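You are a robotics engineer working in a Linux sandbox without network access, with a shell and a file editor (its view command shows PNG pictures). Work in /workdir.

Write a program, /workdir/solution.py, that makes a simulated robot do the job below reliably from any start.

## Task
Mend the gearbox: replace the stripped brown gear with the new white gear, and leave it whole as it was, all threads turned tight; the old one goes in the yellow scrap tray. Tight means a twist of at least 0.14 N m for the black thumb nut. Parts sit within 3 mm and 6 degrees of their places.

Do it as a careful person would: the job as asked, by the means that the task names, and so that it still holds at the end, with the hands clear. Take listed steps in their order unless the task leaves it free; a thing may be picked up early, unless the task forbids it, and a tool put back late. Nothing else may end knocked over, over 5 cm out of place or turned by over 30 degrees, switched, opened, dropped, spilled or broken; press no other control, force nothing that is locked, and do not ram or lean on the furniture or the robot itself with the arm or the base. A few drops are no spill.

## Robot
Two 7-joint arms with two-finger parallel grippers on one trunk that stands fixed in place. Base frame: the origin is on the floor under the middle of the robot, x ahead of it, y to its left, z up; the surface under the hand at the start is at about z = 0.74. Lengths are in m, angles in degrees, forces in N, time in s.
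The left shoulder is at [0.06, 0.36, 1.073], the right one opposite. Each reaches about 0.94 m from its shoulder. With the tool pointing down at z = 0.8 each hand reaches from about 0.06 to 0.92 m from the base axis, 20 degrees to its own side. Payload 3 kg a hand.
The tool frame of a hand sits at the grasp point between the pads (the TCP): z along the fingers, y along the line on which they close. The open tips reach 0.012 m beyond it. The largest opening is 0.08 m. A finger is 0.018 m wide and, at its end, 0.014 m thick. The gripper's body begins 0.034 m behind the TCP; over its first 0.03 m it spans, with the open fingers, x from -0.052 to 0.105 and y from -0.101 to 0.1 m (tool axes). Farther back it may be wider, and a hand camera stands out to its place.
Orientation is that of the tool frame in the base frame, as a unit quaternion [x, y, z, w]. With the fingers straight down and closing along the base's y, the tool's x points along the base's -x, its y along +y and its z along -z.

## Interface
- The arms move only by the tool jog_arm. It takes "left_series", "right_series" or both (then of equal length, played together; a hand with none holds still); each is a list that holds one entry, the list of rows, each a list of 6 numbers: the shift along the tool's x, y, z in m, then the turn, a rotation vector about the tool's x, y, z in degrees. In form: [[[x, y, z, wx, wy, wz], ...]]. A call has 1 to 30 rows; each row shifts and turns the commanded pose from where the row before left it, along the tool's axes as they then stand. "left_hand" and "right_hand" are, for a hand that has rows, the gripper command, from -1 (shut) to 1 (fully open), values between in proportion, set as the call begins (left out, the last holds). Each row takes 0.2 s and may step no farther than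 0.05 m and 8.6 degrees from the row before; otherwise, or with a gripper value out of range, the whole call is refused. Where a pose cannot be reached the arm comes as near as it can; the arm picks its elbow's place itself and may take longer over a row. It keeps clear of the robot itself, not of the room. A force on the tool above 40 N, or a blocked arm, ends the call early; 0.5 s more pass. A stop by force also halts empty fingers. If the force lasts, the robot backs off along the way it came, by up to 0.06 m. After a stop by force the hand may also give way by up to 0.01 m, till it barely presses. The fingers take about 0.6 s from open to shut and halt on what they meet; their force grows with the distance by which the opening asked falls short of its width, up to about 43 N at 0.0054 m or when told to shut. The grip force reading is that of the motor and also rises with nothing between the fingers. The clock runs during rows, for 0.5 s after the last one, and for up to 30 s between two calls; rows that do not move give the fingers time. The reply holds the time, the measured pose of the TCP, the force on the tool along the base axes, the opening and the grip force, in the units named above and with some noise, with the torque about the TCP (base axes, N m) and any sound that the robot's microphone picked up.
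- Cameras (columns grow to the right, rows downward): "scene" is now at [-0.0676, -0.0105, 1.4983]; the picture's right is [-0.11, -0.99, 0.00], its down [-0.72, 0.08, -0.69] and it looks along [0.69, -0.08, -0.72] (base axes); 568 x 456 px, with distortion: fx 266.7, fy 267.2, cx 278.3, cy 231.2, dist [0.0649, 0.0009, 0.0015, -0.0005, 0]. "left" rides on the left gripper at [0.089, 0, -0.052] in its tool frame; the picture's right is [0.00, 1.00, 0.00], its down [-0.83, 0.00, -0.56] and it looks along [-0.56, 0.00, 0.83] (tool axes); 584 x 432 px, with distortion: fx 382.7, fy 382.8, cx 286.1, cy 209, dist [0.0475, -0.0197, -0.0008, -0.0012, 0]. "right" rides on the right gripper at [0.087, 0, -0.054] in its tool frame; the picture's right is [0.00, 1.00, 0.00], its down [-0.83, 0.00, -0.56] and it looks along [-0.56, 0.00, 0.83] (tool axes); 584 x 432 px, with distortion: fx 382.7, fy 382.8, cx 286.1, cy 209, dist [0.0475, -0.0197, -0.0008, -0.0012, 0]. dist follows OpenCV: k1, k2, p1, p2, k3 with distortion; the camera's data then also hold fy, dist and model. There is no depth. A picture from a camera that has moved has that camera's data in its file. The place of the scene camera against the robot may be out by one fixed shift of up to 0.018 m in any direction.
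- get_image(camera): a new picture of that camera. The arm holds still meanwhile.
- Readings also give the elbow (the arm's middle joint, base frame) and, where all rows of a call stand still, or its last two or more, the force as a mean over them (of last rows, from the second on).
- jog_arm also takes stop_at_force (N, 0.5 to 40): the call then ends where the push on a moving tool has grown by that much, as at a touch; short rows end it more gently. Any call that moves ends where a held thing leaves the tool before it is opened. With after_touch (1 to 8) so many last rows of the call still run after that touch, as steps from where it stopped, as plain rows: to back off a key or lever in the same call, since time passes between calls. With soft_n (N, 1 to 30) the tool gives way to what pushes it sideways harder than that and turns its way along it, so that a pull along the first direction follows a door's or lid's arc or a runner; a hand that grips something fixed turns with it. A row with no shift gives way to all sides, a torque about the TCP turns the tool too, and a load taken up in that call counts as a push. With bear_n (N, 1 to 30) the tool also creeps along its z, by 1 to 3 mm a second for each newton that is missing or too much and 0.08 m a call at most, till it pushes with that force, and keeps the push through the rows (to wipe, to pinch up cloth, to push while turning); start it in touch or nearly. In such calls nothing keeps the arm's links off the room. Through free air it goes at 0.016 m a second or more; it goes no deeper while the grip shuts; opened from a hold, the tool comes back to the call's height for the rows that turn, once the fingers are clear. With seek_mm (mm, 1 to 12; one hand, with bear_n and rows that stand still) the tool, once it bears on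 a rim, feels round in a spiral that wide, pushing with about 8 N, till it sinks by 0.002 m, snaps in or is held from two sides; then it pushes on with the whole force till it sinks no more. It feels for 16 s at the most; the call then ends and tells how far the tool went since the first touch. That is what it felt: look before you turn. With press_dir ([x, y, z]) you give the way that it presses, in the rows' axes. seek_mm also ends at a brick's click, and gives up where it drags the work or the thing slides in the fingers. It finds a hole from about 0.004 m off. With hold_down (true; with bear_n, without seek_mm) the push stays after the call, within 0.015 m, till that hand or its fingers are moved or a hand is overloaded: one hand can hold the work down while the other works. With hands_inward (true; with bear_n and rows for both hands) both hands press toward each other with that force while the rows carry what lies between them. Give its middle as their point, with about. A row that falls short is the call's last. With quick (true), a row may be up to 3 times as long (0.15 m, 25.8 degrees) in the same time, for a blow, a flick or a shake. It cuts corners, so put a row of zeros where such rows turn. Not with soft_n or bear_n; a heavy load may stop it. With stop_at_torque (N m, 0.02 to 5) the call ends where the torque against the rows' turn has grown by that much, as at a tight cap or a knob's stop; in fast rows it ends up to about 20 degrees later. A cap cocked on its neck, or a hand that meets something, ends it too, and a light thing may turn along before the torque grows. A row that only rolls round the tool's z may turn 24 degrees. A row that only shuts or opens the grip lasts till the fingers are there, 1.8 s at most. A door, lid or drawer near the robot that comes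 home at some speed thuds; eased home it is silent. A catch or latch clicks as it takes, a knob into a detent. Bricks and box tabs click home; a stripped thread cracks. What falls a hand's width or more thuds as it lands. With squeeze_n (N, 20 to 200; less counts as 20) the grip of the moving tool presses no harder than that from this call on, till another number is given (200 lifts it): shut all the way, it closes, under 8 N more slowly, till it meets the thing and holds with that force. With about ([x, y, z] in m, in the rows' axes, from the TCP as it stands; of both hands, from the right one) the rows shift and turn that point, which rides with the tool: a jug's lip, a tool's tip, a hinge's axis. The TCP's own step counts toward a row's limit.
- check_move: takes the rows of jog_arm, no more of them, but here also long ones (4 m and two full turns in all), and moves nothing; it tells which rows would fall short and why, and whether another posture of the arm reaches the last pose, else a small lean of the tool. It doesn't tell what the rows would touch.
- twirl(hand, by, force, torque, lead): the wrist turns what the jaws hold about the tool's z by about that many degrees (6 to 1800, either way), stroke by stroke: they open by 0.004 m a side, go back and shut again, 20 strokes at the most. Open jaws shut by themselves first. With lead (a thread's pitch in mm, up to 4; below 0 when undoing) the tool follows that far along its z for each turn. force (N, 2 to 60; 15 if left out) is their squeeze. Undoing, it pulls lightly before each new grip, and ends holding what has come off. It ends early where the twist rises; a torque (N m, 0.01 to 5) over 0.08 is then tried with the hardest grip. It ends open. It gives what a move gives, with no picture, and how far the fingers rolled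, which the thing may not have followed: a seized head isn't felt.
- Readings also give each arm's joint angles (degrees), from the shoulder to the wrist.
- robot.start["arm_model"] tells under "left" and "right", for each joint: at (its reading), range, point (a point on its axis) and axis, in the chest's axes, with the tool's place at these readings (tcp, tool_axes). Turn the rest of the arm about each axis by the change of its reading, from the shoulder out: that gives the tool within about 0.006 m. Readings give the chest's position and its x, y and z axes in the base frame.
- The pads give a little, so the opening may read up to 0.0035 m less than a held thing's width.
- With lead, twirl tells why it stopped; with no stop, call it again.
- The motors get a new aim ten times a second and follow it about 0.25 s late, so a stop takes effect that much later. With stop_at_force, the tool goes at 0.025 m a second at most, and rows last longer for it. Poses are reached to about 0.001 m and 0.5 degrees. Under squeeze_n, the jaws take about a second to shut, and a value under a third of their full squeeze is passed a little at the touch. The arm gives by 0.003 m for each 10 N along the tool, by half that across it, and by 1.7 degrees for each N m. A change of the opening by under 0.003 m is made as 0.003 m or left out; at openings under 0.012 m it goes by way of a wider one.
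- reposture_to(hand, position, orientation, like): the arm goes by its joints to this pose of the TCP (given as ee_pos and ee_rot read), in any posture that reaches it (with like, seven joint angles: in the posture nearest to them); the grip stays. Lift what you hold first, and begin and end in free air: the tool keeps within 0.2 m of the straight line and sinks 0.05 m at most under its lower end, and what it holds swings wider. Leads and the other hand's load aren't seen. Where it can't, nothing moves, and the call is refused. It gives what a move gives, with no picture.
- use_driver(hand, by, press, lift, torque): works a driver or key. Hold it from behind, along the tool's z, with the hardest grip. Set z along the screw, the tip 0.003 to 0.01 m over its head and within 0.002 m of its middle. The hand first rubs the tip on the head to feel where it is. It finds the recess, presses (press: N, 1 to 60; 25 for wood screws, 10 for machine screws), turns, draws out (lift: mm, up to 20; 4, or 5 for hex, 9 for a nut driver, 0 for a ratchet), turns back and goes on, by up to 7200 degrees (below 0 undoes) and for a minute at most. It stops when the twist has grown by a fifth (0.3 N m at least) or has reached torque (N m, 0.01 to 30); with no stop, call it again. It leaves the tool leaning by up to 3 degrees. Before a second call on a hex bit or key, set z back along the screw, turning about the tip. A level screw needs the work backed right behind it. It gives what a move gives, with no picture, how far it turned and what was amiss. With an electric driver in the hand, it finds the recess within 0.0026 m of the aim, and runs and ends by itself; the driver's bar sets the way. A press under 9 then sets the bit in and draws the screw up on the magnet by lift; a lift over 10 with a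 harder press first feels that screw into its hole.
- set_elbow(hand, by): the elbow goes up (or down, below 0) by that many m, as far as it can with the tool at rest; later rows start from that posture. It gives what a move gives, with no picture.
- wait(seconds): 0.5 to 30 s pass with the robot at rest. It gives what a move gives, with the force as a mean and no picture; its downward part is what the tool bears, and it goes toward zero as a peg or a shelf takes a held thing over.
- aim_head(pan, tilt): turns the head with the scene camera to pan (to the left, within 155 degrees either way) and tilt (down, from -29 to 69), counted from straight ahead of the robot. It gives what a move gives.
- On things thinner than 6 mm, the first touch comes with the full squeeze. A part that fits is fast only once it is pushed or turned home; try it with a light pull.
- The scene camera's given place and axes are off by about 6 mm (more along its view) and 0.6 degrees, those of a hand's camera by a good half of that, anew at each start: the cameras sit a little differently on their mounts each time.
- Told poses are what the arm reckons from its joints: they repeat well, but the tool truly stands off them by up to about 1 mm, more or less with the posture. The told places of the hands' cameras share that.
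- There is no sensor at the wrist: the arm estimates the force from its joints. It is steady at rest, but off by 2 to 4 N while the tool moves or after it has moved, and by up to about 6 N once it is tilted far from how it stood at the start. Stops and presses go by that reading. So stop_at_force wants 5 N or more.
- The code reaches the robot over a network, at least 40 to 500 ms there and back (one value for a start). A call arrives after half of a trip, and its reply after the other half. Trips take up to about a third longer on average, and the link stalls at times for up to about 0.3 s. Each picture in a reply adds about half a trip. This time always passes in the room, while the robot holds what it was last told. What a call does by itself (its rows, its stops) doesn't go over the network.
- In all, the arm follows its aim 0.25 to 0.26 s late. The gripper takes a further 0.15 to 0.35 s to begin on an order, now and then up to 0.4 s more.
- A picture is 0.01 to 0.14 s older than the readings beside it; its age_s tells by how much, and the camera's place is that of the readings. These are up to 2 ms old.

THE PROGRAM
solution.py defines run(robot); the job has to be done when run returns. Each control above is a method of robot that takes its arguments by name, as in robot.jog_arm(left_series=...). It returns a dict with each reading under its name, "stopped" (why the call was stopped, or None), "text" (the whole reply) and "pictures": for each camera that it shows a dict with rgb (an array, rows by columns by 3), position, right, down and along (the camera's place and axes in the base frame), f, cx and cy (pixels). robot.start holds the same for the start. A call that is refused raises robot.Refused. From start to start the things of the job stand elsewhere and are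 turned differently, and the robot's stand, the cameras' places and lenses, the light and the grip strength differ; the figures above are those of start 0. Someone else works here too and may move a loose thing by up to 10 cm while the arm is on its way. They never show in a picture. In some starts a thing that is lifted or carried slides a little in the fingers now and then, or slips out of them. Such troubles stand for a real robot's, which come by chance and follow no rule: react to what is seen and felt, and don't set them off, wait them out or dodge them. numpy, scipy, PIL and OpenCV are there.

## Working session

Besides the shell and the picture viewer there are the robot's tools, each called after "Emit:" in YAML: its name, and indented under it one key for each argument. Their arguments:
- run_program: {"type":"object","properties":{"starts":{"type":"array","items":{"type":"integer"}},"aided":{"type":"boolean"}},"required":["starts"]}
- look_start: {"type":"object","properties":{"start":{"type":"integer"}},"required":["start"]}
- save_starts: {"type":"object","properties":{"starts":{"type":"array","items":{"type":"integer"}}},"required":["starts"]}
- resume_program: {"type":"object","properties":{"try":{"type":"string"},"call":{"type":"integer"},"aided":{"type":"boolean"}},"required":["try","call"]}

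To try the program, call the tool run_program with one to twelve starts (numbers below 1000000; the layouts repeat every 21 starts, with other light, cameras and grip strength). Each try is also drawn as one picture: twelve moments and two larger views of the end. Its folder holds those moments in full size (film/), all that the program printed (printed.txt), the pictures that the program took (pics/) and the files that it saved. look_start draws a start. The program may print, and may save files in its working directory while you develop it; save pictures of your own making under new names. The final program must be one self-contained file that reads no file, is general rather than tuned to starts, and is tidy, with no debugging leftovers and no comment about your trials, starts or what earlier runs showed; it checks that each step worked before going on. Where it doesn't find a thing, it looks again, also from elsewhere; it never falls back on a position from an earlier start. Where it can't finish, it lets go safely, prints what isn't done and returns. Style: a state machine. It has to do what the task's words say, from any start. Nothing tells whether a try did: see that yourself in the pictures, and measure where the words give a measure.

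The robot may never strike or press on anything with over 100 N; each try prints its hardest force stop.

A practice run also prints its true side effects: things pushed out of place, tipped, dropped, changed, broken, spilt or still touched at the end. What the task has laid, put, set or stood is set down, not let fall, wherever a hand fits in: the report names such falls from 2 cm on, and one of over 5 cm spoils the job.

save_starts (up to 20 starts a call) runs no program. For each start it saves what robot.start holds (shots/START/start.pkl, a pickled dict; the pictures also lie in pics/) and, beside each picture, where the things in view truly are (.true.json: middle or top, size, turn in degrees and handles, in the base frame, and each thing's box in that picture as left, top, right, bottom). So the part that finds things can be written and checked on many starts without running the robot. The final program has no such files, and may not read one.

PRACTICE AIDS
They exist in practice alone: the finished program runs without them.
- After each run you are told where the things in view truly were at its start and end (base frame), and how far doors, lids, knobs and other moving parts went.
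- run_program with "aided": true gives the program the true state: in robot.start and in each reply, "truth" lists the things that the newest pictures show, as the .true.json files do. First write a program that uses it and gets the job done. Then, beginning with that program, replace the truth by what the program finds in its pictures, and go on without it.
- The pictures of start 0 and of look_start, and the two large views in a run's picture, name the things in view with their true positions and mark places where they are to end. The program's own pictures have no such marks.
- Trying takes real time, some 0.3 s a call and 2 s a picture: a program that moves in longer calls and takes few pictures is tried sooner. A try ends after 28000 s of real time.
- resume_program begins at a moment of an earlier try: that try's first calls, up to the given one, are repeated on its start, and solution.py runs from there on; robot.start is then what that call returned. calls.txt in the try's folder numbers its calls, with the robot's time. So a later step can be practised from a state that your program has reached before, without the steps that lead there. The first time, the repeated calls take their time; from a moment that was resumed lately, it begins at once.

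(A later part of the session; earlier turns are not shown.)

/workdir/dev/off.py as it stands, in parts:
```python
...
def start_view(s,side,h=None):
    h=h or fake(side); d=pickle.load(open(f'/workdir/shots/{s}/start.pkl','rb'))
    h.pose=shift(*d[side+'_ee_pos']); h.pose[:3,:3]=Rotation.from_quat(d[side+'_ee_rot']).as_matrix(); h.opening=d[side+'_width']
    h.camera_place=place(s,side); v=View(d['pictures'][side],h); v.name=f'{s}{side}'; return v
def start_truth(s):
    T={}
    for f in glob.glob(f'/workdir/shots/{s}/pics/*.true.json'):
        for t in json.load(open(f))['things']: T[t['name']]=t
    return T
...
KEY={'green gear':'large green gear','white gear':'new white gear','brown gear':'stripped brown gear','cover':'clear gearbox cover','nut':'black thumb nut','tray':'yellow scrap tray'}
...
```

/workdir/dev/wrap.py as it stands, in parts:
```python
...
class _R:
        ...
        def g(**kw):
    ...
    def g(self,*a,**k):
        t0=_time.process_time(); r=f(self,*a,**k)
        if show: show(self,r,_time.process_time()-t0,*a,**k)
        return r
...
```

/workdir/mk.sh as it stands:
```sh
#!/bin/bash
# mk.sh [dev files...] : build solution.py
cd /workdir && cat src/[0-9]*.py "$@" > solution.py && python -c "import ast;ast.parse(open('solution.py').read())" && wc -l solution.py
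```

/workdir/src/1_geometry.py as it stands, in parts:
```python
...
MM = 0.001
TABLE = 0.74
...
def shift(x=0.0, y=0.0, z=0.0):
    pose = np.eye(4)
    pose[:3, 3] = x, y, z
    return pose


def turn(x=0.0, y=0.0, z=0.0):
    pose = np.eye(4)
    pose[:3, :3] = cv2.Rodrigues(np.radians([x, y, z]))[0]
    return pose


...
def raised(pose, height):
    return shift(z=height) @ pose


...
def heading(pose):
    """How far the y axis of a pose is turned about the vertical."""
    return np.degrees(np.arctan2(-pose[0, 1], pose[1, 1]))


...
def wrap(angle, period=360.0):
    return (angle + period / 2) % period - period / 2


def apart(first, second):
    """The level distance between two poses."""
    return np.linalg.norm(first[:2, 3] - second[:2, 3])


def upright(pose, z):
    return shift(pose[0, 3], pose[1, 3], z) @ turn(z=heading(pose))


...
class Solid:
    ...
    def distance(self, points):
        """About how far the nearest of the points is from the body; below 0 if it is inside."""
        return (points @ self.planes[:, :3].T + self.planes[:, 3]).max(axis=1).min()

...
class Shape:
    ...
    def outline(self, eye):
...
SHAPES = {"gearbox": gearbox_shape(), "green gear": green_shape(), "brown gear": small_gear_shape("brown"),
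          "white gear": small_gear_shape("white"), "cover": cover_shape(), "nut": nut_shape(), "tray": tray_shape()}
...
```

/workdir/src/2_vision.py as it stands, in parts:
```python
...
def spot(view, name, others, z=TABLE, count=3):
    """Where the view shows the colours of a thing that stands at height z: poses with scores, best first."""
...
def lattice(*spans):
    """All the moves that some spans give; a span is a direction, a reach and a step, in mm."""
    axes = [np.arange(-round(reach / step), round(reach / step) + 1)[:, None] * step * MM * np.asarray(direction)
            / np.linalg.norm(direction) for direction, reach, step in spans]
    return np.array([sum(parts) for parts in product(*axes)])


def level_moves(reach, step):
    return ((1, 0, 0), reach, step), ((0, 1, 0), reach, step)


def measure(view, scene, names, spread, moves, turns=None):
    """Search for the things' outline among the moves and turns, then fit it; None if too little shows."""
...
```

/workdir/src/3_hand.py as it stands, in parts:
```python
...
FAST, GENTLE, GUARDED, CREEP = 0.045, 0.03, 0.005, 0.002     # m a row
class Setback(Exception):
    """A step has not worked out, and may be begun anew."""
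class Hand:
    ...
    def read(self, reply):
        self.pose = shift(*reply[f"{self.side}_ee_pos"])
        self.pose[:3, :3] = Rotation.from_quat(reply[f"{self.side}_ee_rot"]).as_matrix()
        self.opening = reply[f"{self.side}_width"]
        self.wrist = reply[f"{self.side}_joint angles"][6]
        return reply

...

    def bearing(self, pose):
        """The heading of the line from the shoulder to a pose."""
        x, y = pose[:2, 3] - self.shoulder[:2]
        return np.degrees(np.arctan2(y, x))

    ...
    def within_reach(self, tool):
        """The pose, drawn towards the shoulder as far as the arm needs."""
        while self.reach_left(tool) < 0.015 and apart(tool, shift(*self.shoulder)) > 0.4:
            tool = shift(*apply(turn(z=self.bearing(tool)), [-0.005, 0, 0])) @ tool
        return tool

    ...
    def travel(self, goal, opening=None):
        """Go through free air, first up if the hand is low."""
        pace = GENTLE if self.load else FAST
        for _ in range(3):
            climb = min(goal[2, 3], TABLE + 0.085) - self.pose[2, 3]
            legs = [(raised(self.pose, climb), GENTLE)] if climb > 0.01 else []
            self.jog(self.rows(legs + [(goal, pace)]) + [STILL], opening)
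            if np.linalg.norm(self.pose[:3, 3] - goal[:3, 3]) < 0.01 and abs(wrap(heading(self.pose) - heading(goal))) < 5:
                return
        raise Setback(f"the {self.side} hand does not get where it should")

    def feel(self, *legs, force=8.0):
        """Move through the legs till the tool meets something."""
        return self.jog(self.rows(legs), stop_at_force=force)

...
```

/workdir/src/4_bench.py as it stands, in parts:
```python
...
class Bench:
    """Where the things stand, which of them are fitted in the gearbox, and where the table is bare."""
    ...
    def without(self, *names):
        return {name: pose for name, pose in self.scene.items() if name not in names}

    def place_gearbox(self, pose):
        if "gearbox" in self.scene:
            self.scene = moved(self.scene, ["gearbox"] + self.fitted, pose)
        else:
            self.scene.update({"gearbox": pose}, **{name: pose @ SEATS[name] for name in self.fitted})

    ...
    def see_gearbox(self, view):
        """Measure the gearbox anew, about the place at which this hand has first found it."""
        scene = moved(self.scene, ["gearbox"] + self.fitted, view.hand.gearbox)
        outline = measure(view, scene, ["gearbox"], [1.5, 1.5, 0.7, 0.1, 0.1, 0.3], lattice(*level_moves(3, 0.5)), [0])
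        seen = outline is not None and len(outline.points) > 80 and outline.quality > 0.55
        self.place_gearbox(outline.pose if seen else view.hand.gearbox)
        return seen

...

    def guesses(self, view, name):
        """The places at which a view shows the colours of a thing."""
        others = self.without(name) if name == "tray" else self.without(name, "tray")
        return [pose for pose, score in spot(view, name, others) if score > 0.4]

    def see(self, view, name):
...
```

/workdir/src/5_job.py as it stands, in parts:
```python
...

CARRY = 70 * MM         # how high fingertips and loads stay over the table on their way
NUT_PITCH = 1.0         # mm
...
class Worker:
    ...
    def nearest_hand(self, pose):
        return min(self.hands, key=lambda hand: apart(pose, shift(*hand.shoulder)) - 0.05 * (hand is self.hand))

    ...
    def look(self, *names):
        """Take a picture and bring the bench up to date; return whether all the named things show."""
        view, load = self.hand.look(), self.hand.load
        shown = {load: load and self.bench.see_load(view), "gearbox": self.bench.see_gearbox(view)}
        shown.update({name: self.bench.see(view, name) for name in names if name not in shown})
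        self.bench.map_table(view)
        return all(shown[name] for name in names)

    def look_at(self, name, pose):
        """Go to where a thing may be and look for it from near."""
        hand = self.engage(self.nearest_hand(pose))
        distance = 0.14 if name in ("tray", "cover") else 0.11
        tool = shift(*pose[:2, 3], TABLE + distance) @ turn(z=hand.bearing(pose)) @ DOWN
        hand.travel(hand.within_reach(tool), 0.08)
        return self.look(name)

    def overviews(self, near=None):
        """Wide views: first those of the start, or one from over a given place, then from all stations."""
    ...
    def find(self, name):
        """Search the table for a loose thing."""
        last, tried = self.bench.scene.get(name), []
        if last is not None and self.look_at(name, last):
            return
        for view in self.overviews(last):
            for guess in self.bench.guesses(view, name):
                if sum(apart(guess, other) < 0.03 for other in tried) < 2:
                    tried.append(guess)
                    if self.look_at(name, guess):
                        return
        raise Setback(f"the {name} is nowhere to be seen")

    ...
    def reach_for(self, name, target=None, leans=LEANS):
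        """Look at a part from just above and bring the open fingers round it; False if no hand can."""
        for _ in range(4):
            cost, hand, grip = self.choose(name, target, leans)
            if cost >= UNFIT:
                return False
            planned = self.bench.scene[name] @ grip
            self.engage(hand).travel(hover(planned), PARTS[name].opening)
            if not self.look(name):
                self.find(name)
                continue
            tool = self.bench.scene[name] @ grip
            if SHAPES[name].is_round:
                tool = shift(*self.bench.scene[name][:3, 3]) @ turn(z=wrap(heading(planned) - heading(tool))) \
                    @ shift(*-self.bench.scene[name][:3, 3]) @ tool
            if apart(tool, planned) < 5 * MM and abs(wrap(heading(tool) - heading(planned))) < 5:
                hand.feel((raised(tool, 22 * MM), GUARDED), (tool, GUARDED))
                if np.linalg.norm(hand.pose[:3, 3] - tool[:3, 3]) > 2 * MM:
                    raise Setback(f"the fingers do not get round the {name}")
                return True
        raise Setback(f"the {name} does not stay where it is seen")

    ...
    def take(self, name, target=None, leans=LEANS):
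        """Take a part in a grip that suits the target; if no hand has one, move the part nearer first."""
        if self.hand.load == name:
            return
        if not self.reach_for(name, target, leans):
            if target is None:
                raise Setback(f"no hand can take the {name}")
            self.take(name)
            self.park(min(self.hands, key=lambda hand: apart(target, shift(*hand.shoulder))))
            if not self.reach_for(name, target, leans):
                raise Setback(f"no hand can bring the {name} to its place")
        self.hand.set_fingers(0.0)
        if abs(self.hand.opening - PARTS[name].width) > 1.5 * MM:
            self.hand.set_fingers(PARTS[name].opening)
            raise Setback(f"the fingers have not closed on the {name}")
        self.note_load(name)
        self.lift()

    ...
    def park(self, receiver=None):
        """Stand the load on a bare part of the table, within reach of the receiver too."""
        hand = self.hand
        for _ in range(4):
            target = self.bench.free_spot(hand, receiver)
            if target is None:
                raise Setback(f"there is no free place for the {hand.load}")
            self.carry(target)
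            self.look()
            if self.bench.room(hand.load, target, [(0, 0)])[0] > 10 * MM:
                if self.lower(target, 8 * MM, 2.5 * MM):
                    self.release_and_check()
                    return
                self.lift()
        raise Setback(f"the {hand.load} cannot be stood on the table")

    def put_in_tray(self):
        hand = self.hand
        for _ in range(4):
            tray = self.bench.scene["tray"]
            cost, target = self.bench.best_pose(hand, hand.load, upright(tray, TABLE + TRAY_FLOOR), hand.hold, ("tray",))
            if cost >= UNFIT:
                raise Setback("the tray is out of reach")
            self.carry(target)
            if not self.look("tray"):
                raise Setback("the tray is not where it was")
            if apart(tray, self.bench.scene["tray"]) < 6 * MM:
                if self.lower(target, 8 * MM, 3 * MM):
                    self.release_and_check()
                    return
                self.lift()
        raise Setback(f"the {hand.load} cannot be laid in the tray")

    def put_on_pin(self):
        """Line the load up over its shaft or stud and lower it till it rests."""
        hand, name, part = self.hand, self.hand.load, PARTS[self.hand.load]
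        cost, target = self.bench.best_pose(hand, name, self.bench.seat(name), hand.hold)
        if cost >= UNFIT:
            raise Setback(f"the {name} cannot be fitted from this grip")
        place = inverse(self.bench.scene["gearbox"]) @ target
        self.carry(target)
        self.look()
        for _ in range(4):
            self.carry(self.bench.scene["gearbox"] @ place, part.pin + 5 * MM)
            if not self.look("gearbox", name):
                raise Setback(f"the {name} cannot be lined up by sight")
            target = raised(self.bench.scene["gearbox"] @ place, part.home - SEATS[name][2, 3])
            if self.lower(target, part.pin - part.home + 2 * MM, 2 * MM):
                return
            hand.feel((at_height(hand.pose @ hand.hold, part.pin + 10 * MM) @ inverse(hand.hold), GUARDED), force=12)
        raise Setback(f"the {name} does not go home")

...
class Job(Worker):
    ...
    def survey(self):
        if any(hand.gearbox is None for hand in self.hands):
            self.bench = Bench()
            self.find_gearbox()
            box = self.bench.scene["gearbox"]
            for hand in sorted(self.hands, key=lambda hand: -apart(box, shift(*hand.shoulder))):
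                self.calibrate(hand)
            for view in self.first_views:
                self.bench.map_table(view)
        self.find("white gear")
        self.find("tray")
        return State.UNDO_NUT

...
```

```bash
cd /workdir && cat > dev/t21.py <<'E'
exec(open('/workdir/dev/off.py').read())
for s in range(40):
    T=start_truth(s); g=T['large green gear']
    for side in ('left','right'):
        v=start_view(s,side); b=Bench()
        b.place_gearbox(shift(*g['centre'][:2],TABLE)@turn(z=T['clear gearbox cover']['yaw']-90 if T['clear gearbox cover']['yaw']>0 else T['clear gearbox cover']['yaw']+90))
        out=[]
        for name in ('white gear','tray'):
            tr=np.array(T[KEY[name]]['centre'][:2])
            for pose,score in spot(v,name,b.scene):
                if score<0.3: continue
                o=measure(v,{**b.scene,name:pose},[name],[3,3,.7,.4,.4,5],lattice(*level_moves(8,0.8)),None if name!='tray' else np.arange(-10,10.1,1))
                out.append(f"{name[0]}{'T' if np.linalg.norm(pose[:2,3]-tr)<0.02 else 'f'} {score:.2f} q{0 if o is None else o.quality:.2f} ({pose[0,3]*1000:.0f},{pose[1,3]*1000:.0f})")
        print(s,side[0],' | '.join(out))
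E
python dev/t21.py
```

```text
0 l wT 1.00 q0.43 (620,122) | wf 0.63 q0.28 (1018,50) | wf 0.56 q0.21 (1020,120)
0 r wf 0.54 q0.14 (880,-212) | wf 0.47 q0.05 (1026,-210) | wf 0.46 q0.15 (800,-528) | tT 1.00 q0.55 (662,-134) | tf 0.44 q0.42 (672,-156) | tf 0.43 q0.35 (652,-112)
1 l wT 0.98 q0.50 (668,88)
1 r wT 1.00 q0.47 (668,92) | wf 0.55 q0.12 (928,-152) | wf 0.46 q0.05 (1028,-150) | tT 1.00 q0.47 (746,-114) | tT 0.43 q0.33 (760,-134) | tf 0.42 q0.44 (732,-94)
2 l wT 1.00 q0.44 (718,142) | wf 0.43 q0.28 (1040,-2) | wf 0.40 q0.26 (1034,66)
2 r wf 0.55 q0.19 (1018,122) | wf 0.54 q0.28 (890,-380) | wf 0.50 q0.08 (888,-252) | tT 0.96 q0.76 (666,-160) | tT 0.50 q0.61 (664,-184) | tf 0.48 q0.36 (664,-136)
3 l wT 0.96 q0.46 (606,24) | wf 0.66 q0.24 (968,112) | wf 0.54 q0.19 (1018,180) | tf 0.44 q0.83 (624,-80) | tT 0.32 q0.86 (642,-96)
3 r wT 0.98 q0.44 (612,20) | wf 0.53 q0.15 (842,-160) | wf 0.53 q0.23 (844,-284) | tT 1.00 q0.74 (644,-98) | tf 0.46 q0.66 (646,-122) | tf 0.40 q0.53 (620,-102)
4 l wf 0.53 q0.36 (914,574) | wf 0.45 q0.22 (1028,124) | wf 0.36 q0.23 (956,114) | tT 0.56 q0.83 (626,56) | tf 0.39 q0.41 (648,80) | tf 0.34 q0.53 (610,38)
4 r wT 1.00 q0.45 (722,-132) | wf 0.54 q0.18 (880,-206) | wf 0.47 q0.06 (1026,-204) | tT 0.92 q0.63 (620,50) | tf 0.50 q0.47 (604,32) | tT 0.45 q0.57 (636,68)
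5 l wT 0.93 q0.67 (578,16) | wf 0.59 q0.26 (1006,172) | wf 0.57 q0.21 (958,108)
5 r wT 0.71 q0.58 (576,12) | wf 0.61 q0.19 (954,144) | wf 0.55 q0.12 (1006,-162) | tT 0.88 q0.69 (576,-98) | tf 0.45 q0.92 (556,-112) | tf 0.38 q0.65 (554,-88)
6 l wf 0.55 q0.17 (1004,74) | wf 0.54 q0.22 (954,8) | wf 0.45 q0.21 (1004,42)
6 r wf 0.53 q0.16 (842,-258) | wf 0.52 q0.16 (1020,-386) | wf 0.47 q0.18 (1022,-258) | tT 0.95 q0.51 (576,-196) | tf 0.48 q0.36 (578,-220) | tf 0.45 q0.23 (574,-172)
7 l wT 1.00 q0.38 (648,106) | wf 0.59 q0.23 (1008,14) | wf 0.58 q0.22 (956,-50) | tT 0.54 q0.76 (580,-56) | tf 0.50 q0.44 (612,-46) | tf 0.32 q0.69 (600,-70)
7 r wf 0.54 q0.16 (1018,-436) | wf 0.53 q0.15 (1018,-310) | wf 0.51 q0.15 (838,-308)
8 l wT 1.00 q0.73 (610,192) | wf 0.53 q0.23 (982,118) | wf 0.45 q0.18 (1026,116)
8 r wf 0.62 q0.20 (948,150) | wf 0.58 q0.18 (948,88) | wf 0.52 q0.08 (828,-210) | tT 0.99 q0.47 (680,-158) | tf 0.52 q0.47 (656,-156) | tf 0.49 q0.28 (704,-162)
9 l wT 0.84 q0.38 (666,66) | wf 0.34 q0.27 (1020,20) | wf 0.34 q0.02 (746,358)
9 r wT 0.89 q0.57 (666,70) | wf 0.55 q0.13 (882,-304) | wf 0.47 q0.04 (1026,-302) | tT 1.00 q0.53 (652,-300) | tT 0.47 q0.40 (662,-322) | tf 0.44 q0.47 (642,-278)
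10 l wT 1.00 q0.39 (586,200) | wf 0.55 q0.26 (1006,112) | wf 0.50 q0.29 (1008,176) | tT 0.88 q0.46 (700,-74) | tf 0.46 q0.33 (690,-96) | tT 0.35 q0.18 (714,-94)
10 r wf 0.55 q0.14 (886,-156) | wf 0.53 q0.21 (886,-282) | wf 0.50 q0.16 (810,-534) | tT 0.91 q0.53 (706,-84) | tf 0.50 q0.49 (720,-62) | tf 0.36 q0.12 (728,-94)
11 l wT 0.86 q0.43 (628,32) | wf 0.51 q0.25 (1036,100) | wf 0.46 q0.25 (1034,166)
11 r wf 0.57 q0.22 (1004,142) | wf 0.55 q0.07 (878,-164) | wf 0.51 q0.23 (880,-288) | tT 0.69 q0.66 (628,-140) | tf 0.39 q0.53 (604,-138) | tf 0.37 q0.21 (652,-142)
12 l wT 1.00 q0.48 (796,160) | tT 0.67 q0.74 (724,-118) | tf 0.46 q0.32 (750,-108) | tT 0.42 q0.78 (734,-140)
12 r wf 0.54 q0.13 (928,-210) | wf 0.49 q0.14 (898,-546) | wf 0.46 q0.05 (1028,-208) | tT 1.00 q0.60 (728,-130) | tf 0.46 q0.31 (714,-110) | tf 0.45 q0.26 (738,-152)
13 l wf 0.57 q0.20 (1002,124) | wf 0.56 q0.27 (954,58) | wf 0.44 q0.24 (1000,94)
13 r wT 0.93 q0.46 (550,64) | wf 0.56 q0.16 (1006,-336) | wf 0.55 q0.12 (832,-210) | tT 1.00 q0.44 (658,-194) | tf 0.44 q0.29 (652,-170) | tf 0.43 q0.28 (666,-218)
14 l wT 1.00 q0.40 (628,174) | wf 0.46 q0.26 (1032,64) | wf 0.43 q0.27 (1034,18) | tT 0.47 q0.37 (622,-32) | tT 0.30 q0.35 (632,-54)
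14 r wf 0.56 q0.12 (878,-254) | wf 0.49 q0.26 (880,-372) | wf 0.47 q0.14 (760,-620) | tT 0.81 q0.58 (616,-38) | tf 0.43 q0.57 (614,-14) | tf 0.42 q0.36 (652,-34)
15 l wT 1.00 q0.49 (784,366) | wf 0.33 q0.33 (1032,242) | tT 0.98 q0.88 (660,176) | tf 0.52 q0.71 (684,168) | tf 0.50 q0.44 (638,186)
15 r wT 0.95 q0.56 (774,356) | wf 0.56 q0.19 (924,-108) | wf 0.48 q0.07 (1026,-106) | tT 1.00 q0.75 (656,172) | tf 0.45 q0.53 (686,160) | tf 0.45 q0.56 (632,178)
16 l wT 0.88 q0.47 (744,124)
16 r wT 0.92 q0.52 (734,116) | wf 0.54 q0.18 (922,-212) | wf 0.41 q0.05 (1028,-212) | tT 1.00 q0.62 (758,-218) | tf 0.43 q0.50 (744,-238) | tf 0.36 q0.24 (736,-208)
17 l wT 1.00 q0.42 (648,260) | wf 0.59 q0.18 (1016,190) | wf 0.51 q0.23 (1014,228)
17 r wf 0.54 q0.26 (886,-232) | wf 0.51 q0.13 (886,-108) | wf 0.45 q0.06 (1026,-236) | tT 0.98 q0.47 (652,-44) | tf 0.50 q0.50 (642,-66) | tf 0.49 q0.25 (662,-22)
18 l wT 1.00 q0.41 (710,136) | wf 0.66 q0.26 (1026,14)
18 r wf 0.56 q0.18 (878,-314) | wf 0.48 q0.06 (1026,-314) | wf 0.44 q0.17 (864,-620) | tT 1.00 q0.51 (656,-246) | tf 0.52 q0.44 (646,-224) | tf 0.46 q0.24 (666,-268)
19 l wf 0.54 q0.32 (916,582) | wf 0.48 q0.17 (1010,124) | wf 0.44 q0.16 (1008,98) | tT 1.00 q0.49 (712,192) | tf 0.50 q0.24 (718,168) | tf 0.46 q0.36 (708,216)
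19 r wT 1.00 q0.55 (686,-128) | wf 0.55 q0.12 (884,-206) | wf 0.47 q0.06 (1028,-204)
20 l wT 1.00 q0.47 (762,238) | wf 0.53 q0.34 (1036,52) | wf 0.46 q0.26 (1034,122)
20 r wf 0.56 q0.17 (892,-210) | wf 0.46 q0.12 (916,-528) | wf 0.46 q0.05 (1028,-210) | tT 0.95 q0.65 (676,-174) | tf 0.52 q0.44 (690,-154) | tf 0.46 q0.40 (662,-194)
21 l wT 1.00 q0.39 (628,126) | wf 0.62 q0.28 (1024,54) | wf 0.57 q0.23 (1026,124)
21 r wf 0.55 q0.23 (888,-330) | wf 0.54 q0.13 (886,-206) | wf 0.46 q0.15 (758,-590) | tT 1.00 q0.47 (664,-132) | tf 0.43 q0.24 (674,-154) | tf 0.42 q0.28 (654,-110)
22 l wT 1.00 q0.43 (678,82) | wf 0.31 q0.26 (958,-184) | tT 0.34 q0.00 (752,-116)
22 r wf 0.54 q0.22 (924,-282) | wf 0.52 q0.11 (924,-162) | wf 0.46 q0.05 (1026,-286) | tT 1.00 q0.53 (746,-124) | tf 0.44 q0.25 (756,-146) | tf 0.44 q0.28 (732,-104)
23 l wT 1.00 q0.38 (704,140) | wf 0.45 q0.21 (1026,66) | wf 0.41 q0.30 (906,526)
23 r wf 0.55 q0.20 (894,-258) | wf 0.46 q0.05 (1028,-258) | wf 0.46 q0.18 (778,-558) | tT 0.97 q0.47 (670,-164) | tf 0.46 q0.39 (668,-140) | tf 0.40 q0.30 (668,-188)
24 l wT 0.63 q0.41 (606,18) | wf 0.59 q0.22 (1002,168) | wf 0.49 q0.20 (958,168)
24 r wT 1.00 q0.37 (610,18) | wf 0.55 q0.13 (832,-160) | wf 0.52 q0.24 (834,-282) | tT 1.00 q0.65 (638,-100) | tf 0.45 q0.65 (642,-124) | tf 0.44 q0.31 (634,-76)
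25 l wf 0.47 q0.24 (1002,82) | wf 0.46 q0.12 (1026,122) | wf 0.44 q0.23 (1002,120) | tT 0.83 q0.77 (622,56) | tf 0.47 q0.59 (606,38) | tf 0.44 q0.61 (638,74)
25 r wT 1.00 q0.43 (726,-138) | wf 0.54 q0.15 (886,-212) | wf 0.48 q0.10 (1026,-342) | tT 0.39 q0.92 (618,38)
26 l wf 0.57 q0.25 (960,106) | wf 0.53 q0.26 (1010,170) | wf 0.45 q0.24 (962,172)
26 r wT 1.00 q0.50 (578,14) | wf 0.55 q0.15 (1004,-156) | wf 0.54 q0.23 (830,-278) | tT 1.00 q0.46 (576,-96) | tf 0.49 q0.23 (578,-72) | tf 0.45 q0.40 (578,-120)
27 l wT 1.00 q0.37 (554,82) | wf 0.54 q0.18 (1016,68) | wf 0.48 q0.23 (970,72)
27 r wf 0.63 q0.24 (954,40) | wf 0.56 q0.13 (834,-258) | wf 0.56 q0.15 (1014,-258) | tT 0.57 q0.93 (576,-200) | tf 0.36 q0.74 (560,-218) | tf 0.32 q0.38 (610,-198)
28 l wT 1.00 q0.67 (638,110) | wf 0.53 q0.18 (1008,16) | wf 0.50 q0.18 (960,18) | tT 0.36 q0.00 (582,-54)
28 r wf 0.56 q0.17 (832,-308) | wf 0.55 q0.17 (1004,-310) | wf 0.49 q0.20 (770,-610) | tT 0.96 q0.72 (574,-54) | tf 0.51 q0.50 (596,-44) | tf 0.50 q0.54 (552,-64)
29 l wT 1.00 q0.46 (606,188) | wf 0.63 q0.28 (1008,112) | wf 0.52 q0.31 (870,580)
29 r wf 0.55 q0.15 (990,-212) | wf 0.53 q0.08 (818,-210) | wf 0.50 q0.14 (990,-330) | tT 1.00 q0.65 (674,-160) | tT 0.46 q0.20 (698,-162) | tf 0.45 q0.49 (650,-156)
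30 l wT 1.00 q0.42 (680,70) | wf 0.49 q0.18 (1026,24) | wf 0.47 q0.16 (1024,0)
30 r wf 0.55 q0.14 (888,-308) | wf 0.45 q0.06 (1028,-308) | wf 0.45 q0.06 (1028,-436) | tT 0.98 q0.68 (658,-306) | tf 0.48 q0.20 (648,-284) | tf 0.45 q0.21 (668,-328)
31 l wT 1.00 q0.42 (590,202) | wf 0.61 q0.22 (1014,106) | wf 0.46 q0.28 (1022,176) | tT 0.44 q0.55 (708,-66) | tf 0.34 q0.31 (734,-12)
31 r wf 0.64 q0.19 (1002,152) | wf 0.54 q0.25 (878,-280) | wf 0.52 q0.11 (876,-156) | tT 0.99 q0.75 (704,-82) | tf 0.53 q0.59 (718,-62) | tf 0.46 q0.64 (690,-102)
32 l wT 1.00 q0.40 (630,46) | wf 0.62 q0.19 (1012,118) | wf 0.48 q0.24 (1014,184)
32 r wT 0.98 q0.45 (626,30) | wf 0.54 q0.23 (880,-280) | wf 0.53 q0.18 (878,-158) | tT 1.00 q0.54 (626,-134) | tf 0.46 q0.46 (624,-158) | tf 0.45 q0.31 (630,-110)
33 l wT 1.00 q0.52 (796,162) | wf 0.33 q0.26 (1032,144) | wf 0.31 q0.33 (940,-212) | tT 0.65 q0.79 (726,-116) | tT 0.43 q0.74 (736,-138) | tf 0.39 q0.49 (702,-114)
33 r wf 0.54 q0.30 (938,-328) | wf 0.51 q0.14 (934,-206) | wf 0.46 q0.07 (1028,-330) | tT 0.98 q0.44 (732,-128) | tf 0.39 q0.41 (718,-108) | tf 0.38 q0.50 (710,-138)
34 l wT 1.00 q0.32 (546,66) | wf 0.61 q0.21 (958,58) | wf 0.56 q0.19 (1010,124)
34 r wT 0.99 q0.55 (552,70) | wf 0.55 q0.19 (840,-208) | wf 0.52 q0.15 (1020,-208) | tT 1.00 q0.74 (664,-192) | tf 0.47 q0.35 (656,-168) | tf 0.39 q0.20 (640,-194)
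35 l wT 1.00 q0.84 (630,178) | wf 0.48 q0.26 (914,522) | wf 0.40 q0.26 (982,94)
35 r wf 0.55 q0.27 (884,-384) | wf 0.54 q0.11 (884,-260) | wf 0.48 q0.07 (1026,-260) | tT 0.75 q0.62 (622,-46) | tT 0.45 q0.84 (626,-22) | tf 0.44 q0.28 (646,-50)
36 l wT 0.71 q0.43 (790,366) | tT 0.95 q0.68 (666,176) | tf 0.53 q0.60 (690,168) | tf 0.52 q0.49 (644,186)
36 r wf 0.54 q0.20 (940,-118) | wf 0.45 q0.09 (1012,-118) | wf 0.41 q0.14 (786,-380) | tT 0.87 q0.69 (658,168) | tf 0.53 q0.40 (682,162) | tf 0.34 q0.61 (636,178)
37 l wT 0.80 q0.46 (752,124) | wf 0.39 q0.29 (1018,70) | wf 0.35 q0.29 (1020,136) | tT 0.50 q0.59 (778,-208) | tT 0.33 q0.28 (754,-210)
37 r wf 0.55 q0.15 (926,-208) | wf 0.47 q0.05 (1028,-206) | wf 0.46 q0.04 (1028,-330) | tT 1.00 q0.80 (762,-216) | tf 0.43 q0.55 (748,-236) | tf 0.37 q0.55 (740,-206)
38 l wT 1.00 q0.41 (660,252) | wf 0.63 q0.19 (896,-120) | wf 0.59 q0.25 (1026,158) | tT 0.51 q0.46 (654,-34) | tT 0.33 q0.36 (664,-56)
38 r wf 0.54 q0.14 (880,-108) | wf 0.46 q0.06 (1028,-108) | wf 0.45 q0.07 (1028,-230) | tT 1.00 q0.61 (652,-44) | tf 0.46 q0.36 (662,-22) | tf 0.40 q0.26 (642,-66)
39 l wT 1.00 q0.33 (704,134) | wf 0.53 q0.20 (1012,16) | wf 0.39 q0.15 (1036,14)
39 r wf 0.54 q0.14 (884,-312) | wf 0.54 q0.28 (886,-436) | wf 0.46 q0.05 (1028,-440) | tT 1.00 q0.61 (658,-246) | tf 0.47 q0.31 (648,-224) | tf 0.44 q0.25 (668,-268)
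```

```bash
cd /workdir && python - <<'E'
import re
def sub(f,a,b):
    s=open(f).read(); assert s.count(a)==1,(f,a,s.count(a)); open(f,'w').write(s.replace(a,b))
B='src/4_bench.py'; J='src/5_job.py'; G='src/1_geometry.py'
sub(B,'len(outline.points) > 80 and outline.quality > 0.55','len(outline.points) > 80 and outline.quality > 0.5')
sub(B,'''    def guesses(self, view, name):
        """The places at which a view shows the colours of a thing."""
        others = self.without(name) if name == "tray" else self.without(name, "tray")
        return [pose for pose, score in spot(view, name, others) if score > 0.4]
''','''    def guesses(self, view, name, least=0.4):
        """The places at which a view shows the colours of a thing with that score at least."""
        return [pose for pose, score in spot(view, name, self.without(name, "tray")) if score > least]
''')
sub(J,'''        for view in self.overviews(last):
            for guess in self.bench.guesses(view, name):
                if sum(apart(guess, other) < 0.03 for other in tried) < 2:
                    tried.append(guess)
                    if self.look_at(name, guess):
                        return
''','''        for least in (0.7, 0.4):
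            for view in self.overviews(last):
                for guess in self.bench.guesses(view, name, least):
                    in_range = self.nearest_hand(guess).span(guess) < FARTHEST
                    if in_range and sum(apart(guess, other) < 0.03 for other in tried) < 2:
                        tried.append(guess)
                        if self.look_at(name, guess):
                            return
''')
sub(J,'''        return min(self.hands, key=lambda hand: apart(pose, shift(*hand.shoulder)) - 0.05 * (hand is self.hand))''',
'''        return min(self.hands, key=lambda hand: hand.span(pose) - 0.05 * (hand is self.hand))''')
sub(J,'''            self.park(min(self.hands, key=lambda hand: apart(target, shift(*hand.shoulder))))''',
'''            self.park(min(self.hands, key=lambda hand: hand.span(target)))''')
sub(J,'''key=lambda hand: -apart(box, shift(*hand.shoulder))):''','''key=lambda hand: -hand.span(box)):''')
sub(J,'''CARRY = 70 * MM ''','''FARTHEST = 0.9          # what lies farther from a shoulder is no part of the job
CARRY = 70 * MM ''')
sub('src/3_hand.py','''    def bearing(self, pose):''','''    def span(self, pose):
        """The level distance from the shoulder to a pose."""
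        return apart(pose, shift(*self.shoulder))

    def bearing(self, pose):''')
sub('src/3_hand.py','''apart(tool, shift(*self.shoulder)) > 0.4''','''self.span(tool) > 0.4''')
sub(J,'''            tool = self.bench.scene[name] @ grip
            if SHAPES[name].is_round:
                tool = shift(*self.bench.scene[name][:3, 3]) @ turn(z=wrap(heading(planned) - heading(tool))) \\
                    @ shift(*-self.bench.scene[name][:3, 3]) @ tool
            if apart(tool, planned) < 5 * MM and abs(wrap(heading(tool) - heading(planned))) < 5:
                hand.feel((raised(tool, 22 * MM), GUARDED), (tool, GUARDED))
                if np.linalg.norm(hand.pose[:3, 3] - tool[:3, 3]) > 2 * MM:
                    raise Setback(f"the fingers do not get round the {name}")
                return True
''','''            part = self.bench.scene[name]
            spin = wrap(heading(planned) - heading(part @ grip))
            tool = part @ turn(z=spin if SHAPES[name].is_round else 0) @ grip
            if apart(tool, planned) < 5 * MM and abs(wrap(heading(tool) - heading(planned))) < 5:
                hand.feel((raised(tool, 22 * MM), GUARDED), (tool, GUARDED))
                if distance(hand.pose, tool) > 1.5 * MM:
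                    hand.feel((tool, CREEP))
                if distance(hand.pose, tool) > 2.5 * MM:
                    raise Setback(f"the fingers do not get round the {name}")
                return True
''')
sub(G,'''def upright(pose, z):''','''def distance(first, second):
    return np.linalg.norm(first[:3, 3] - second[:3, 3])


def upright(pose, z):''')
sub('src/3_hand.py','''np.linalg.norm(self.pose[:3, 3] - goal[:3, 3]) < 0.01 and''','''distance(self.pose, goal) < 0.01 and''')
sub(J,'''            if not self.look("gearbox", name):
                raise Setback(f"the {name} cannot be lined up by sight")''','''            if not self.look(name):
                raise Setback(f"the {name} cannot be lined up by sight")''')
E
./mk.sh dev/wrap.py; grep -n -B12 -A22 "lower False" runs/014_start12/log.txt | grep -v "measure" | cut -c1-220
```

```text
1438 solution.py
164- 316.3 #70      jog_arm left_series=11 stop_at_force=12 -> 782.5 53.4 94.8 w=12.2 f=[0.6, 0.3, -1.2] j7=-17.6  
165- 318.7 #71      jog_arm left_series=8 -> 729.1 -126.6 94.7 w=12.2 f=[1.2, -0.3, -2.0] j7=-4.5  
166- 318.7 #72    LOOK v022 left (729.6 -126.1 95.0 h-44.8 t17.8) load brown gear
170- 318.7 #72      see_load True [ -5.09  -0.01 -25.12] tilt 17.9 0.9s
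173- 318.7 #72      see tray True [] 0.0s
174- 325.1 #73      jog_arm left_series=19 stop_at_force=7 -> 730.0 -126.6 33.0 w=12.2 f=[0.4, -0.1, -1.1] j7=-5.6 STOP stopped in row 19 (left hand): the force on the tool changed by as much as was asked; the comma 
175- 326.6 #74      jog_arm left_series=4 stop_at_force=7 -> 729.5 -126.2 33.0 w=12.2 f=[0.3, 0.9, -0.3] j7=-5.5 STOP stopped in row 4 (left hand): the force on the tool changed by as much as was asked; the comman 
176: 326.6 #74    lower False off [-0.11 -0.21  3.53]
177- 330.0 #75      jog_arm left_series=13 stop_at_force=12 -> 729.7 -125.5 95.6 w=12.2 f=[1.6, -1.0, -0.9] j7=-5.3  
178- 331.2 #76      jog_arm left_series=2 -> 729.7 -125.5 95.4 w=12.2 f=[2.8, -0.4, -0.7] j7=-6.1  
179- 331.2 #77    LOOK v023 left (730.0 -125.9 95.7 h-45.7 t18.3) load brown gear
182- 331.2 #77      see_load True [ -5.52  -0.11 -27.39] tilt 18.1 0.9s
184- 331.2 #77      see tray True [] 0.0s
185- 337.7 #78      jog_arm left_series=19 stop_at_force=7 -> 729.7 -126.0 33.1 w=12.2 f=[0.4, 1.4, -0.2] j7=-8.2 STOP stopped in row 19 (left hand): the force on the tool changed by as much as was asked; the comma 
186- 337.7 #78    lower True off [ 0.46 -0.71  1.35]
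187- 339.3 #79      jog_arm left_series=3 left_hand=-0.4 -> 728.6 -125.1 33.2 w=24.3 f=[0.9, 0.3, -1.3] j7=-8.1  
188- 340.9 #80      jog_arm left_series=4 -> 728.9 -126.6 82.0 w=24.3 f=[1.4, 0.8, -0.8] j7=-7.6  
189- 340.9 #81    LOOK v024 left (729.3 -126.3 81.8 h-47.5 t17.9) load None
191- 340.9 #81      see brown gear True [] 0.2s
192- 340.9 #81  STATE fit_white
193- 340.9 #81    choose white gear 3.0 left (798.1 159.0 23.7 h-15.2 t0.1) 0.4s
194- 344.5 #82      jog_arm left_series=8 left_hand=-0.4 -> 797.8 159.9 81.5 w=24.3 f=[2.6, 1.3, -2.6] j7=2.2  
195- 344.5 #83    LOOK v025 left (797.7 160.1 81.7 h-15.2 t0.1) load None
198- 344.5 #83      see white gear True [] 0.1s
```

```bash
cd /workdir && sed -n 152,192p runs/014_start12/log.txt | cut -c1-200; for d in runs/014_start*; do echo $d; grep -h "see_load" $d/log.txt | awk '{$1="";$2="";$3="";$4="";print}' | tr '\n' ';' | sed 's/  */ /g; s/ [0-9.]*s;/;/g'; echo; done
```

```text
 300.0 #64        measure gearbox 120 q=0.93 (784.5 20.9 0.1 h0.1 t0.1) from (784.3 20.8 0.2 h0.0 t0.1) 
 300.0 #64        measure tray 80 q=0.90 (731.6 -128.0 -0.9 h120.5 t0.5) from (731.4 -127.9 -1.0 h120.5 t0.3) TRUE(733 -127 0 y-60 t0)
 300.0 #64      see tray True ['brown gear'] 0.0s
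 300.0 #64    choose brown gear 9.1 left (781.8 54.5 39.2 h-43.0 t18.0) 0.3s
 304.1 #65      jog_arm right_series=12 -> 422.0 -461.9 310.2 w=79.7 f=[-0.7, -0.5, 1.0] j7=-3.3  
 308.1 #66      jog_arm left_series=15 left_hand=-0.4 -> 784.1 58.3 83.8 w=23.7 f=[2.2, -0.2, -2.6] j7=-17.9  
 308.1 #67    LOOK v021 left (784.4 58.5 84.2 h-42.8 t18.1) load None
 308.1 #67        measure gearbox 232 q=0.85 (784.2 20.4 1.7 h-0.2 t0.2) from (784.0 19.9 1.4 h-0.2 t0.2) 
 308.1 #67        measure brown gear 214 q=0.65 (784.4 51.3 15.3 h-0.2 t0.3) from (784.3 51.4 15.6 h-0.2 t0.2) TRUE(785 52 14 y-90 t0)
 308.1 #67      see brown gear True ['brown gear'] 0.1s
 311.6 #68      jog_arm left_series=10 stop_at_force=8.0 -> 782.7 53.5 41.1 w=23.7 f=[0.3, -0.5, -0.2] j7=-17.8  
 313.4 #69      jog_arm left_series=3 left_hand=-1.0 -> 782.6 53.5 40.8 w=12.2 f=[0.3, -0.6, -0.3] j7=-17.8  
 316.3 #70      jog_arm left_series=11 stop_at_force=12 -> 782.5 53.4 94.8 w=12.2 f=[0.6, 0.3, -1.2] j7=-17.6  
 318.7 #71      jog_arm left_series=8 -> 729.1 -126.6 94.7 w=12.2 f=[1.2, -0.3, -2.0] j7=-4.5  
 318.7 #72    LOOK v022 left (729.6 -126.1 95.0 h-44.8 t17.8) load brown gear
 318.7 #72        measure brown gear 152 q=0.59 (731.6 -128.1 69.5 h-1.8 t0.2) from (731.5 -128.1 69.5 h-2.2 t0.4) TRUE(732 -128 67 y-92 t1)
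 318.7 #72        measure brown gear 152 q=0.57 (732.1 -128.5 69.4 h-2.0 t0.7) from (733.2 -129.5 69.8 h-2.3 t4.8) TRUE(732 -128 67 y-92 t1)
 318.7 #72        measure brown gear 152 q=0.60 (731.7 -128.2 69.5 h-2.1 t0.1) from (731.6 -128.0 69.5 h-2.2 t0.4) TRUE(732 -128 67 y-92 t1)
 318.7 #72      see_load True [ -5.09  -0.01 -25.12] tilt 17.9 0.9s
 318.7 #72        measure gearbox 26 q=1.00 (784.6 20.1 1.4 h-0.2 t0.2) from (784.0 19.9 1.4 h-0.2 t0.2) 
 318.7 #72        measure tray 61 q=0.79 (731.5 -127.7 -0.8 h120.2 t0.8) from (731.6 -128.0 -0.9 h120.5 t0.5) TRUE(733 -127 0 y-60 t0)
 318.7 #72      see tray True [] 0.0s
 325.1 #73      jog_arm left_series=19 stop_at_force=7 -> 730.0 -126.6 33.0 w=12.2 f=[0.4, -0.1, -1.1] j7=-5.6 STOP stopped in row 19 (left hand): the force on the tool changed by as much as was asked
 326.6 #74      jog_arm left_series=4 stop_at_force=7 -> 729.5 -126.2 33.0 w=12.2 f=[0.3, 0.9, -0.3] j7=-5.5 STOP stopped in row 4 (left hand): the force on the tool changed by as much as was asked; t
 326.6 #74    lower False off [-0.11 -0.21  3.53]
 330.0 #75      jog_arm left_series=13 stop_at_force=12 -> 729.7 -125.5 95.6 w=12.2 f=[1.6, -1.0, -0.9] j7=-5.3  
 331.2 #76      jog_arm left_series=2 -> 729.7 -125.5 95.4 w=12.2 f=[2.8, -0.4, -0.7] j7=-6.1  
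 331.2 #77    LOOK v023 left (730.0 -125.9 95.7 h-45.7 t18.3) load brown gear
 331.2 #77        measure brown gear 162 q=0.46 (733.1 -129.5 67.8 h-2.0 t2.5) from (733.6 -129.8 70.6 h-2.8 t5.4) TRUE(733 -127 66 y-91 t0)
 331.2 #77        measure brown gear 167 q=0.54 (732.1 -128.6 67.9 h-0.7 t0.7) from (732.0 -128.3 70.2 h-2.7 t0.6) TRUE(733 -127 66 y-91 t0)
 331.2 #77      see_load True [ -5.52  -0.11 -27.39] tilt 18.1 0.9s
 331.2 #77        measure tray 57 q=0.72 (731.8 -128.4 -1.1 h120.2 t0.8) from (731.5 -127.7 -0.8 h120.2 t0.8) TRUE(733 -127 0 y-60 t0)
 331.2 #77      see tray True [] 0.0s
 337.7 #78      jog_arm left_series=19 stop_at_force=7 -> 729.7 -126.0 33.1 w=12.2 f=[0.4, 1.4, -0.2] j7=-8.2 STOP stopped in row 19 (left hand): the force on the tool changed by as much as was asked;
 337.7 #78    lower True off [ 0.46 -0.71  1.35]
 339.3 #79      jog_arm left_series=3 left_hand=-0.4 -> 728.6 -125.1 33.2 w=24.3 f=[0.9, 0.3, -1.3] j7=-8.1  
 340.9 #80      jog_arm left_series=4 -> 728.9 -126.6 82.0 w=24.3 f=[1.4, 0.8, -0.8] j7=-7.6  
 340.9 #81    LOOK v024 left (729.3 -126.3 81.8 h-47.5 t17.9) load None
 340.9 #81        measure brown gear 238 q=0.73 (731.2 -128.2 5.6 h-3.2 t0.2) from (731.9 -128.4 5.3 h-2.5 t0.1) TRUE(732 -127 4 y-93 t0)
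 340.9 #81      see brown gear True [] 0.2s
 340.9 #81  STATE fit_white
runs/014_start0
 [ 0.12 -0.07 -14.52] tilt 0.1; [ 0.23 -15.54 -20.13] tilt 0.2; [ 0.1 -0.07 -28.63] tilt 0.1; [ 0.03 -0.09 -22.67] tilt 0.3; [ -0.12 -0.08 -22.68] tilt 0.5; [ -0.26 -0.04 -22.62] tilt 0.5; [ 0.01 -0.1 -27.82] tilt 0.3; [ -0.08 -0.1 -27.76] tilt 0.3; [ 0.28 -15.26 -20.07] tilt 0.3; [ 0.29 -15.28 -20.06] tilt 0.4; [ 0.6 -0.06 -14.74] tilt 0.4; [ 0.56 -0.07 -14.71] tilt 0.5;
runs/014_start1
 [ 0.49 0.01 -15.12] tilt 0.1; [ -0.14 -15.36 -20.81] tilt 0.2; [ 0. -0.02 -28.59] tilt 0.2; [ -3.82 -0.12 -25.29] tilt 17.9; [ 0.1 0.05 -22.91] tilt 0.4; [ 0.09 0.05 -22.91] tilt 0.5; [ 0.51 0.05 -28.22] tilt 0.2; [ 0.42 0.11 -28.16] tilt 0.4; [ 0.78 -15.27 -20.37] tilt 0.2; [ 0.78 -15.28 -20.36] tilt 0.2; [ -0.05 -0.05 -14.59] tilt 0.2; [ -0.11 -0.02 -14.54] tilt 0.3;
runs/014_start12
 [ 0.32 -0.03 -15.09] tilt 0.0; [ -1.51 -15.32 -22.92] tilt 7.0; [ -1.69 0.04 -28.93] tilt 6.4; [ -5.09 -0.01 -25.12] tilt 17.9; [ -5.52 -0.11 -27.39] tilt 18.1; [ -0.32 -0.08 -22.77] tilt 0.1; [ -0.51 -0.09 -22.64] tilt 0.2; [ -1.35 -0. -28.64] tilt 5.8; [ -1.23 -0.01 -28.72] tilt 5.8; [ -0.77 -15.36 -20.78] tilt 5.9; [ -0.75 -15.41 -20.76] tilt 5.9; [ 0.4 -0.09 -15.66] tilt 0.1; [ 0.24 -0.08 -15.54] tilt 0.1;
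runs/014_start16
 [ 0.07 -0.04 -14.48] tilt 0.3; [ -1.39 -15.5 -20.64] tilt 6.0; [ -2.06 -0.16 -29.14] tilt 5.9; [ -3.41 -0.15 -24.34] tilt 12.1; [ 0.29 -0.04 -22.87] tilt 0.2; [ 0.28 -0.05 -22.82] tilt 0.4; [ -1.82 0.08 -29.07] tilt 6.0; [ -1.75 0.06 -29.08] tilt 5.9; [ -0.91 -15.37 -20.69] tilt 6.1; [ -0.93 -15.38 -20.68] tilt 6.1; [ -0.16 -0.14 -14.79] tilt 0.3; [ -0.25 -0.15 -14.7 ] tilt 0.3;
runs/014_start18
 [ 0.89 -0.04 -14.55] tilt 0.3; [ -0.84 -15.27 -19.48] tilt 0.2; [ 0.23 -0.05 -27.62] tilt 0.2; [ -0.01 0.03 -22.89] tilt 0.2; [ -0.34 -0.02 -23.37] tilt 0.3; [ -0.34 -0.03 -23.33] tilt 0.3; [ -0.61 -0.1 -28.88] tilt 0.3; [ -0.68 -0.09 -28.84] tilt 0.3; [ -0.11 -15.22 -20.09] tilt 0.2; [ -0.1 -15.23 -20.07] tilt 0.2; [ -0.69 -0.14 -14.99] tilt 0.4; [ -0.65 -0.13 -15. ] tilt 0.6;
runs/014_start19
 [ 1.17 -0.18 -14.94] tilt 0.1; [ -0.28 -15.24 -19.83] tilt 0.3; [ 0.03 0.03 -28.7 ] tilt 0.3; [ -0.1 -0.15 -23.76] tilt 0.2; [ -1.95 -0.14 -24.27] tilt 5.8; [ -2.09 -0.2 -24.16] tilt 5.7; [ -0.26 -0.03 -28.7 ] tilt 0.2; [ -0.39 -0.04 -28.63] tilt 0.2; [ 0.13 -15.35 -20.12] tilt 0.1; [ 0.12 -15.36 -20.09] tilt 0.1; [ -0.27 -0.09 -14.96] tilt 0.2; [ -0.41 -0.16 -14.88] tilt 0.3; [ -0.44 -0.13 -14.84] tilt 0.4; [ 0.67 -0.1 -14.58] tilt 0.4; [ 0.46 -0.1 -14.4 ] tilt 0.5;
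runs/014_start4
 [ 1.28 0.02 -14.61] tilt 0.2; [ -0.48 -15.26 -19.98] tilt 0.1; [ -0.18 0.04 -27.8 ] tilt 0.1; [ 0.39 -0.02 -22.02] tilt 0.5; [ 0.05 0.09 -23.44] tilt 0.2; [ -0.06 0.12 -23.34] tilt 0.3; [ 0.1 0.06 -27.7 ] tilt 0.3; [ 0.01 0.05 -27.64] tilt 0.3; [ 0.46 -15.31 -19.44] tilt 0.2; [ 0.46 -15.34 -19.44] tilt 0.3; [ -0.01 0.02 -14.45] tilt 0.5; [ -0.33 -0.03 -14.14] tilt 0.7;
runs/014_start7
 [ 0.14 -0.12 -14.84] tilt 0.1; [ -0.02 -15.37 -20.27] tilt 0.3; [ 0.25 -0.03 -28.35] tilt 0.3; [ -0.16 -0.11 -22.8 ] tilt 0.3; [ 0.14 -0.07 -22.73] tilt 0.6; [ 0.15 -0.07 -22.72] tilt 0.7; [ 0.07 -0.14 -27.56] tilt 0.3; [ -0.06 -0.14 -27.48] tilt 0.2; [ -0.3 -15.36 -20.16] tilt 0.1; [ -0.29 -15.37 -20.17] tilt 0.0; [ -0.11 0.01 -14.91] tilt 0.3; [ -0.16 -0.04 -14.85] tilt 0.3;
```

```bash
cd /workdir && sed -i 's/if self.lower(target, 8 \* MM, 2.5 \* MM):/if self.lower(target, 8 * MM, 4 * MM):/; s/if self.lower(target, 8 \* MM, 3 \* MM):/if self.lower(target, 8 * MM, 4 * MM):/' src/5_job.py && ./mk.sh dev/wrap.py
```

```text
1438 solution.py
```

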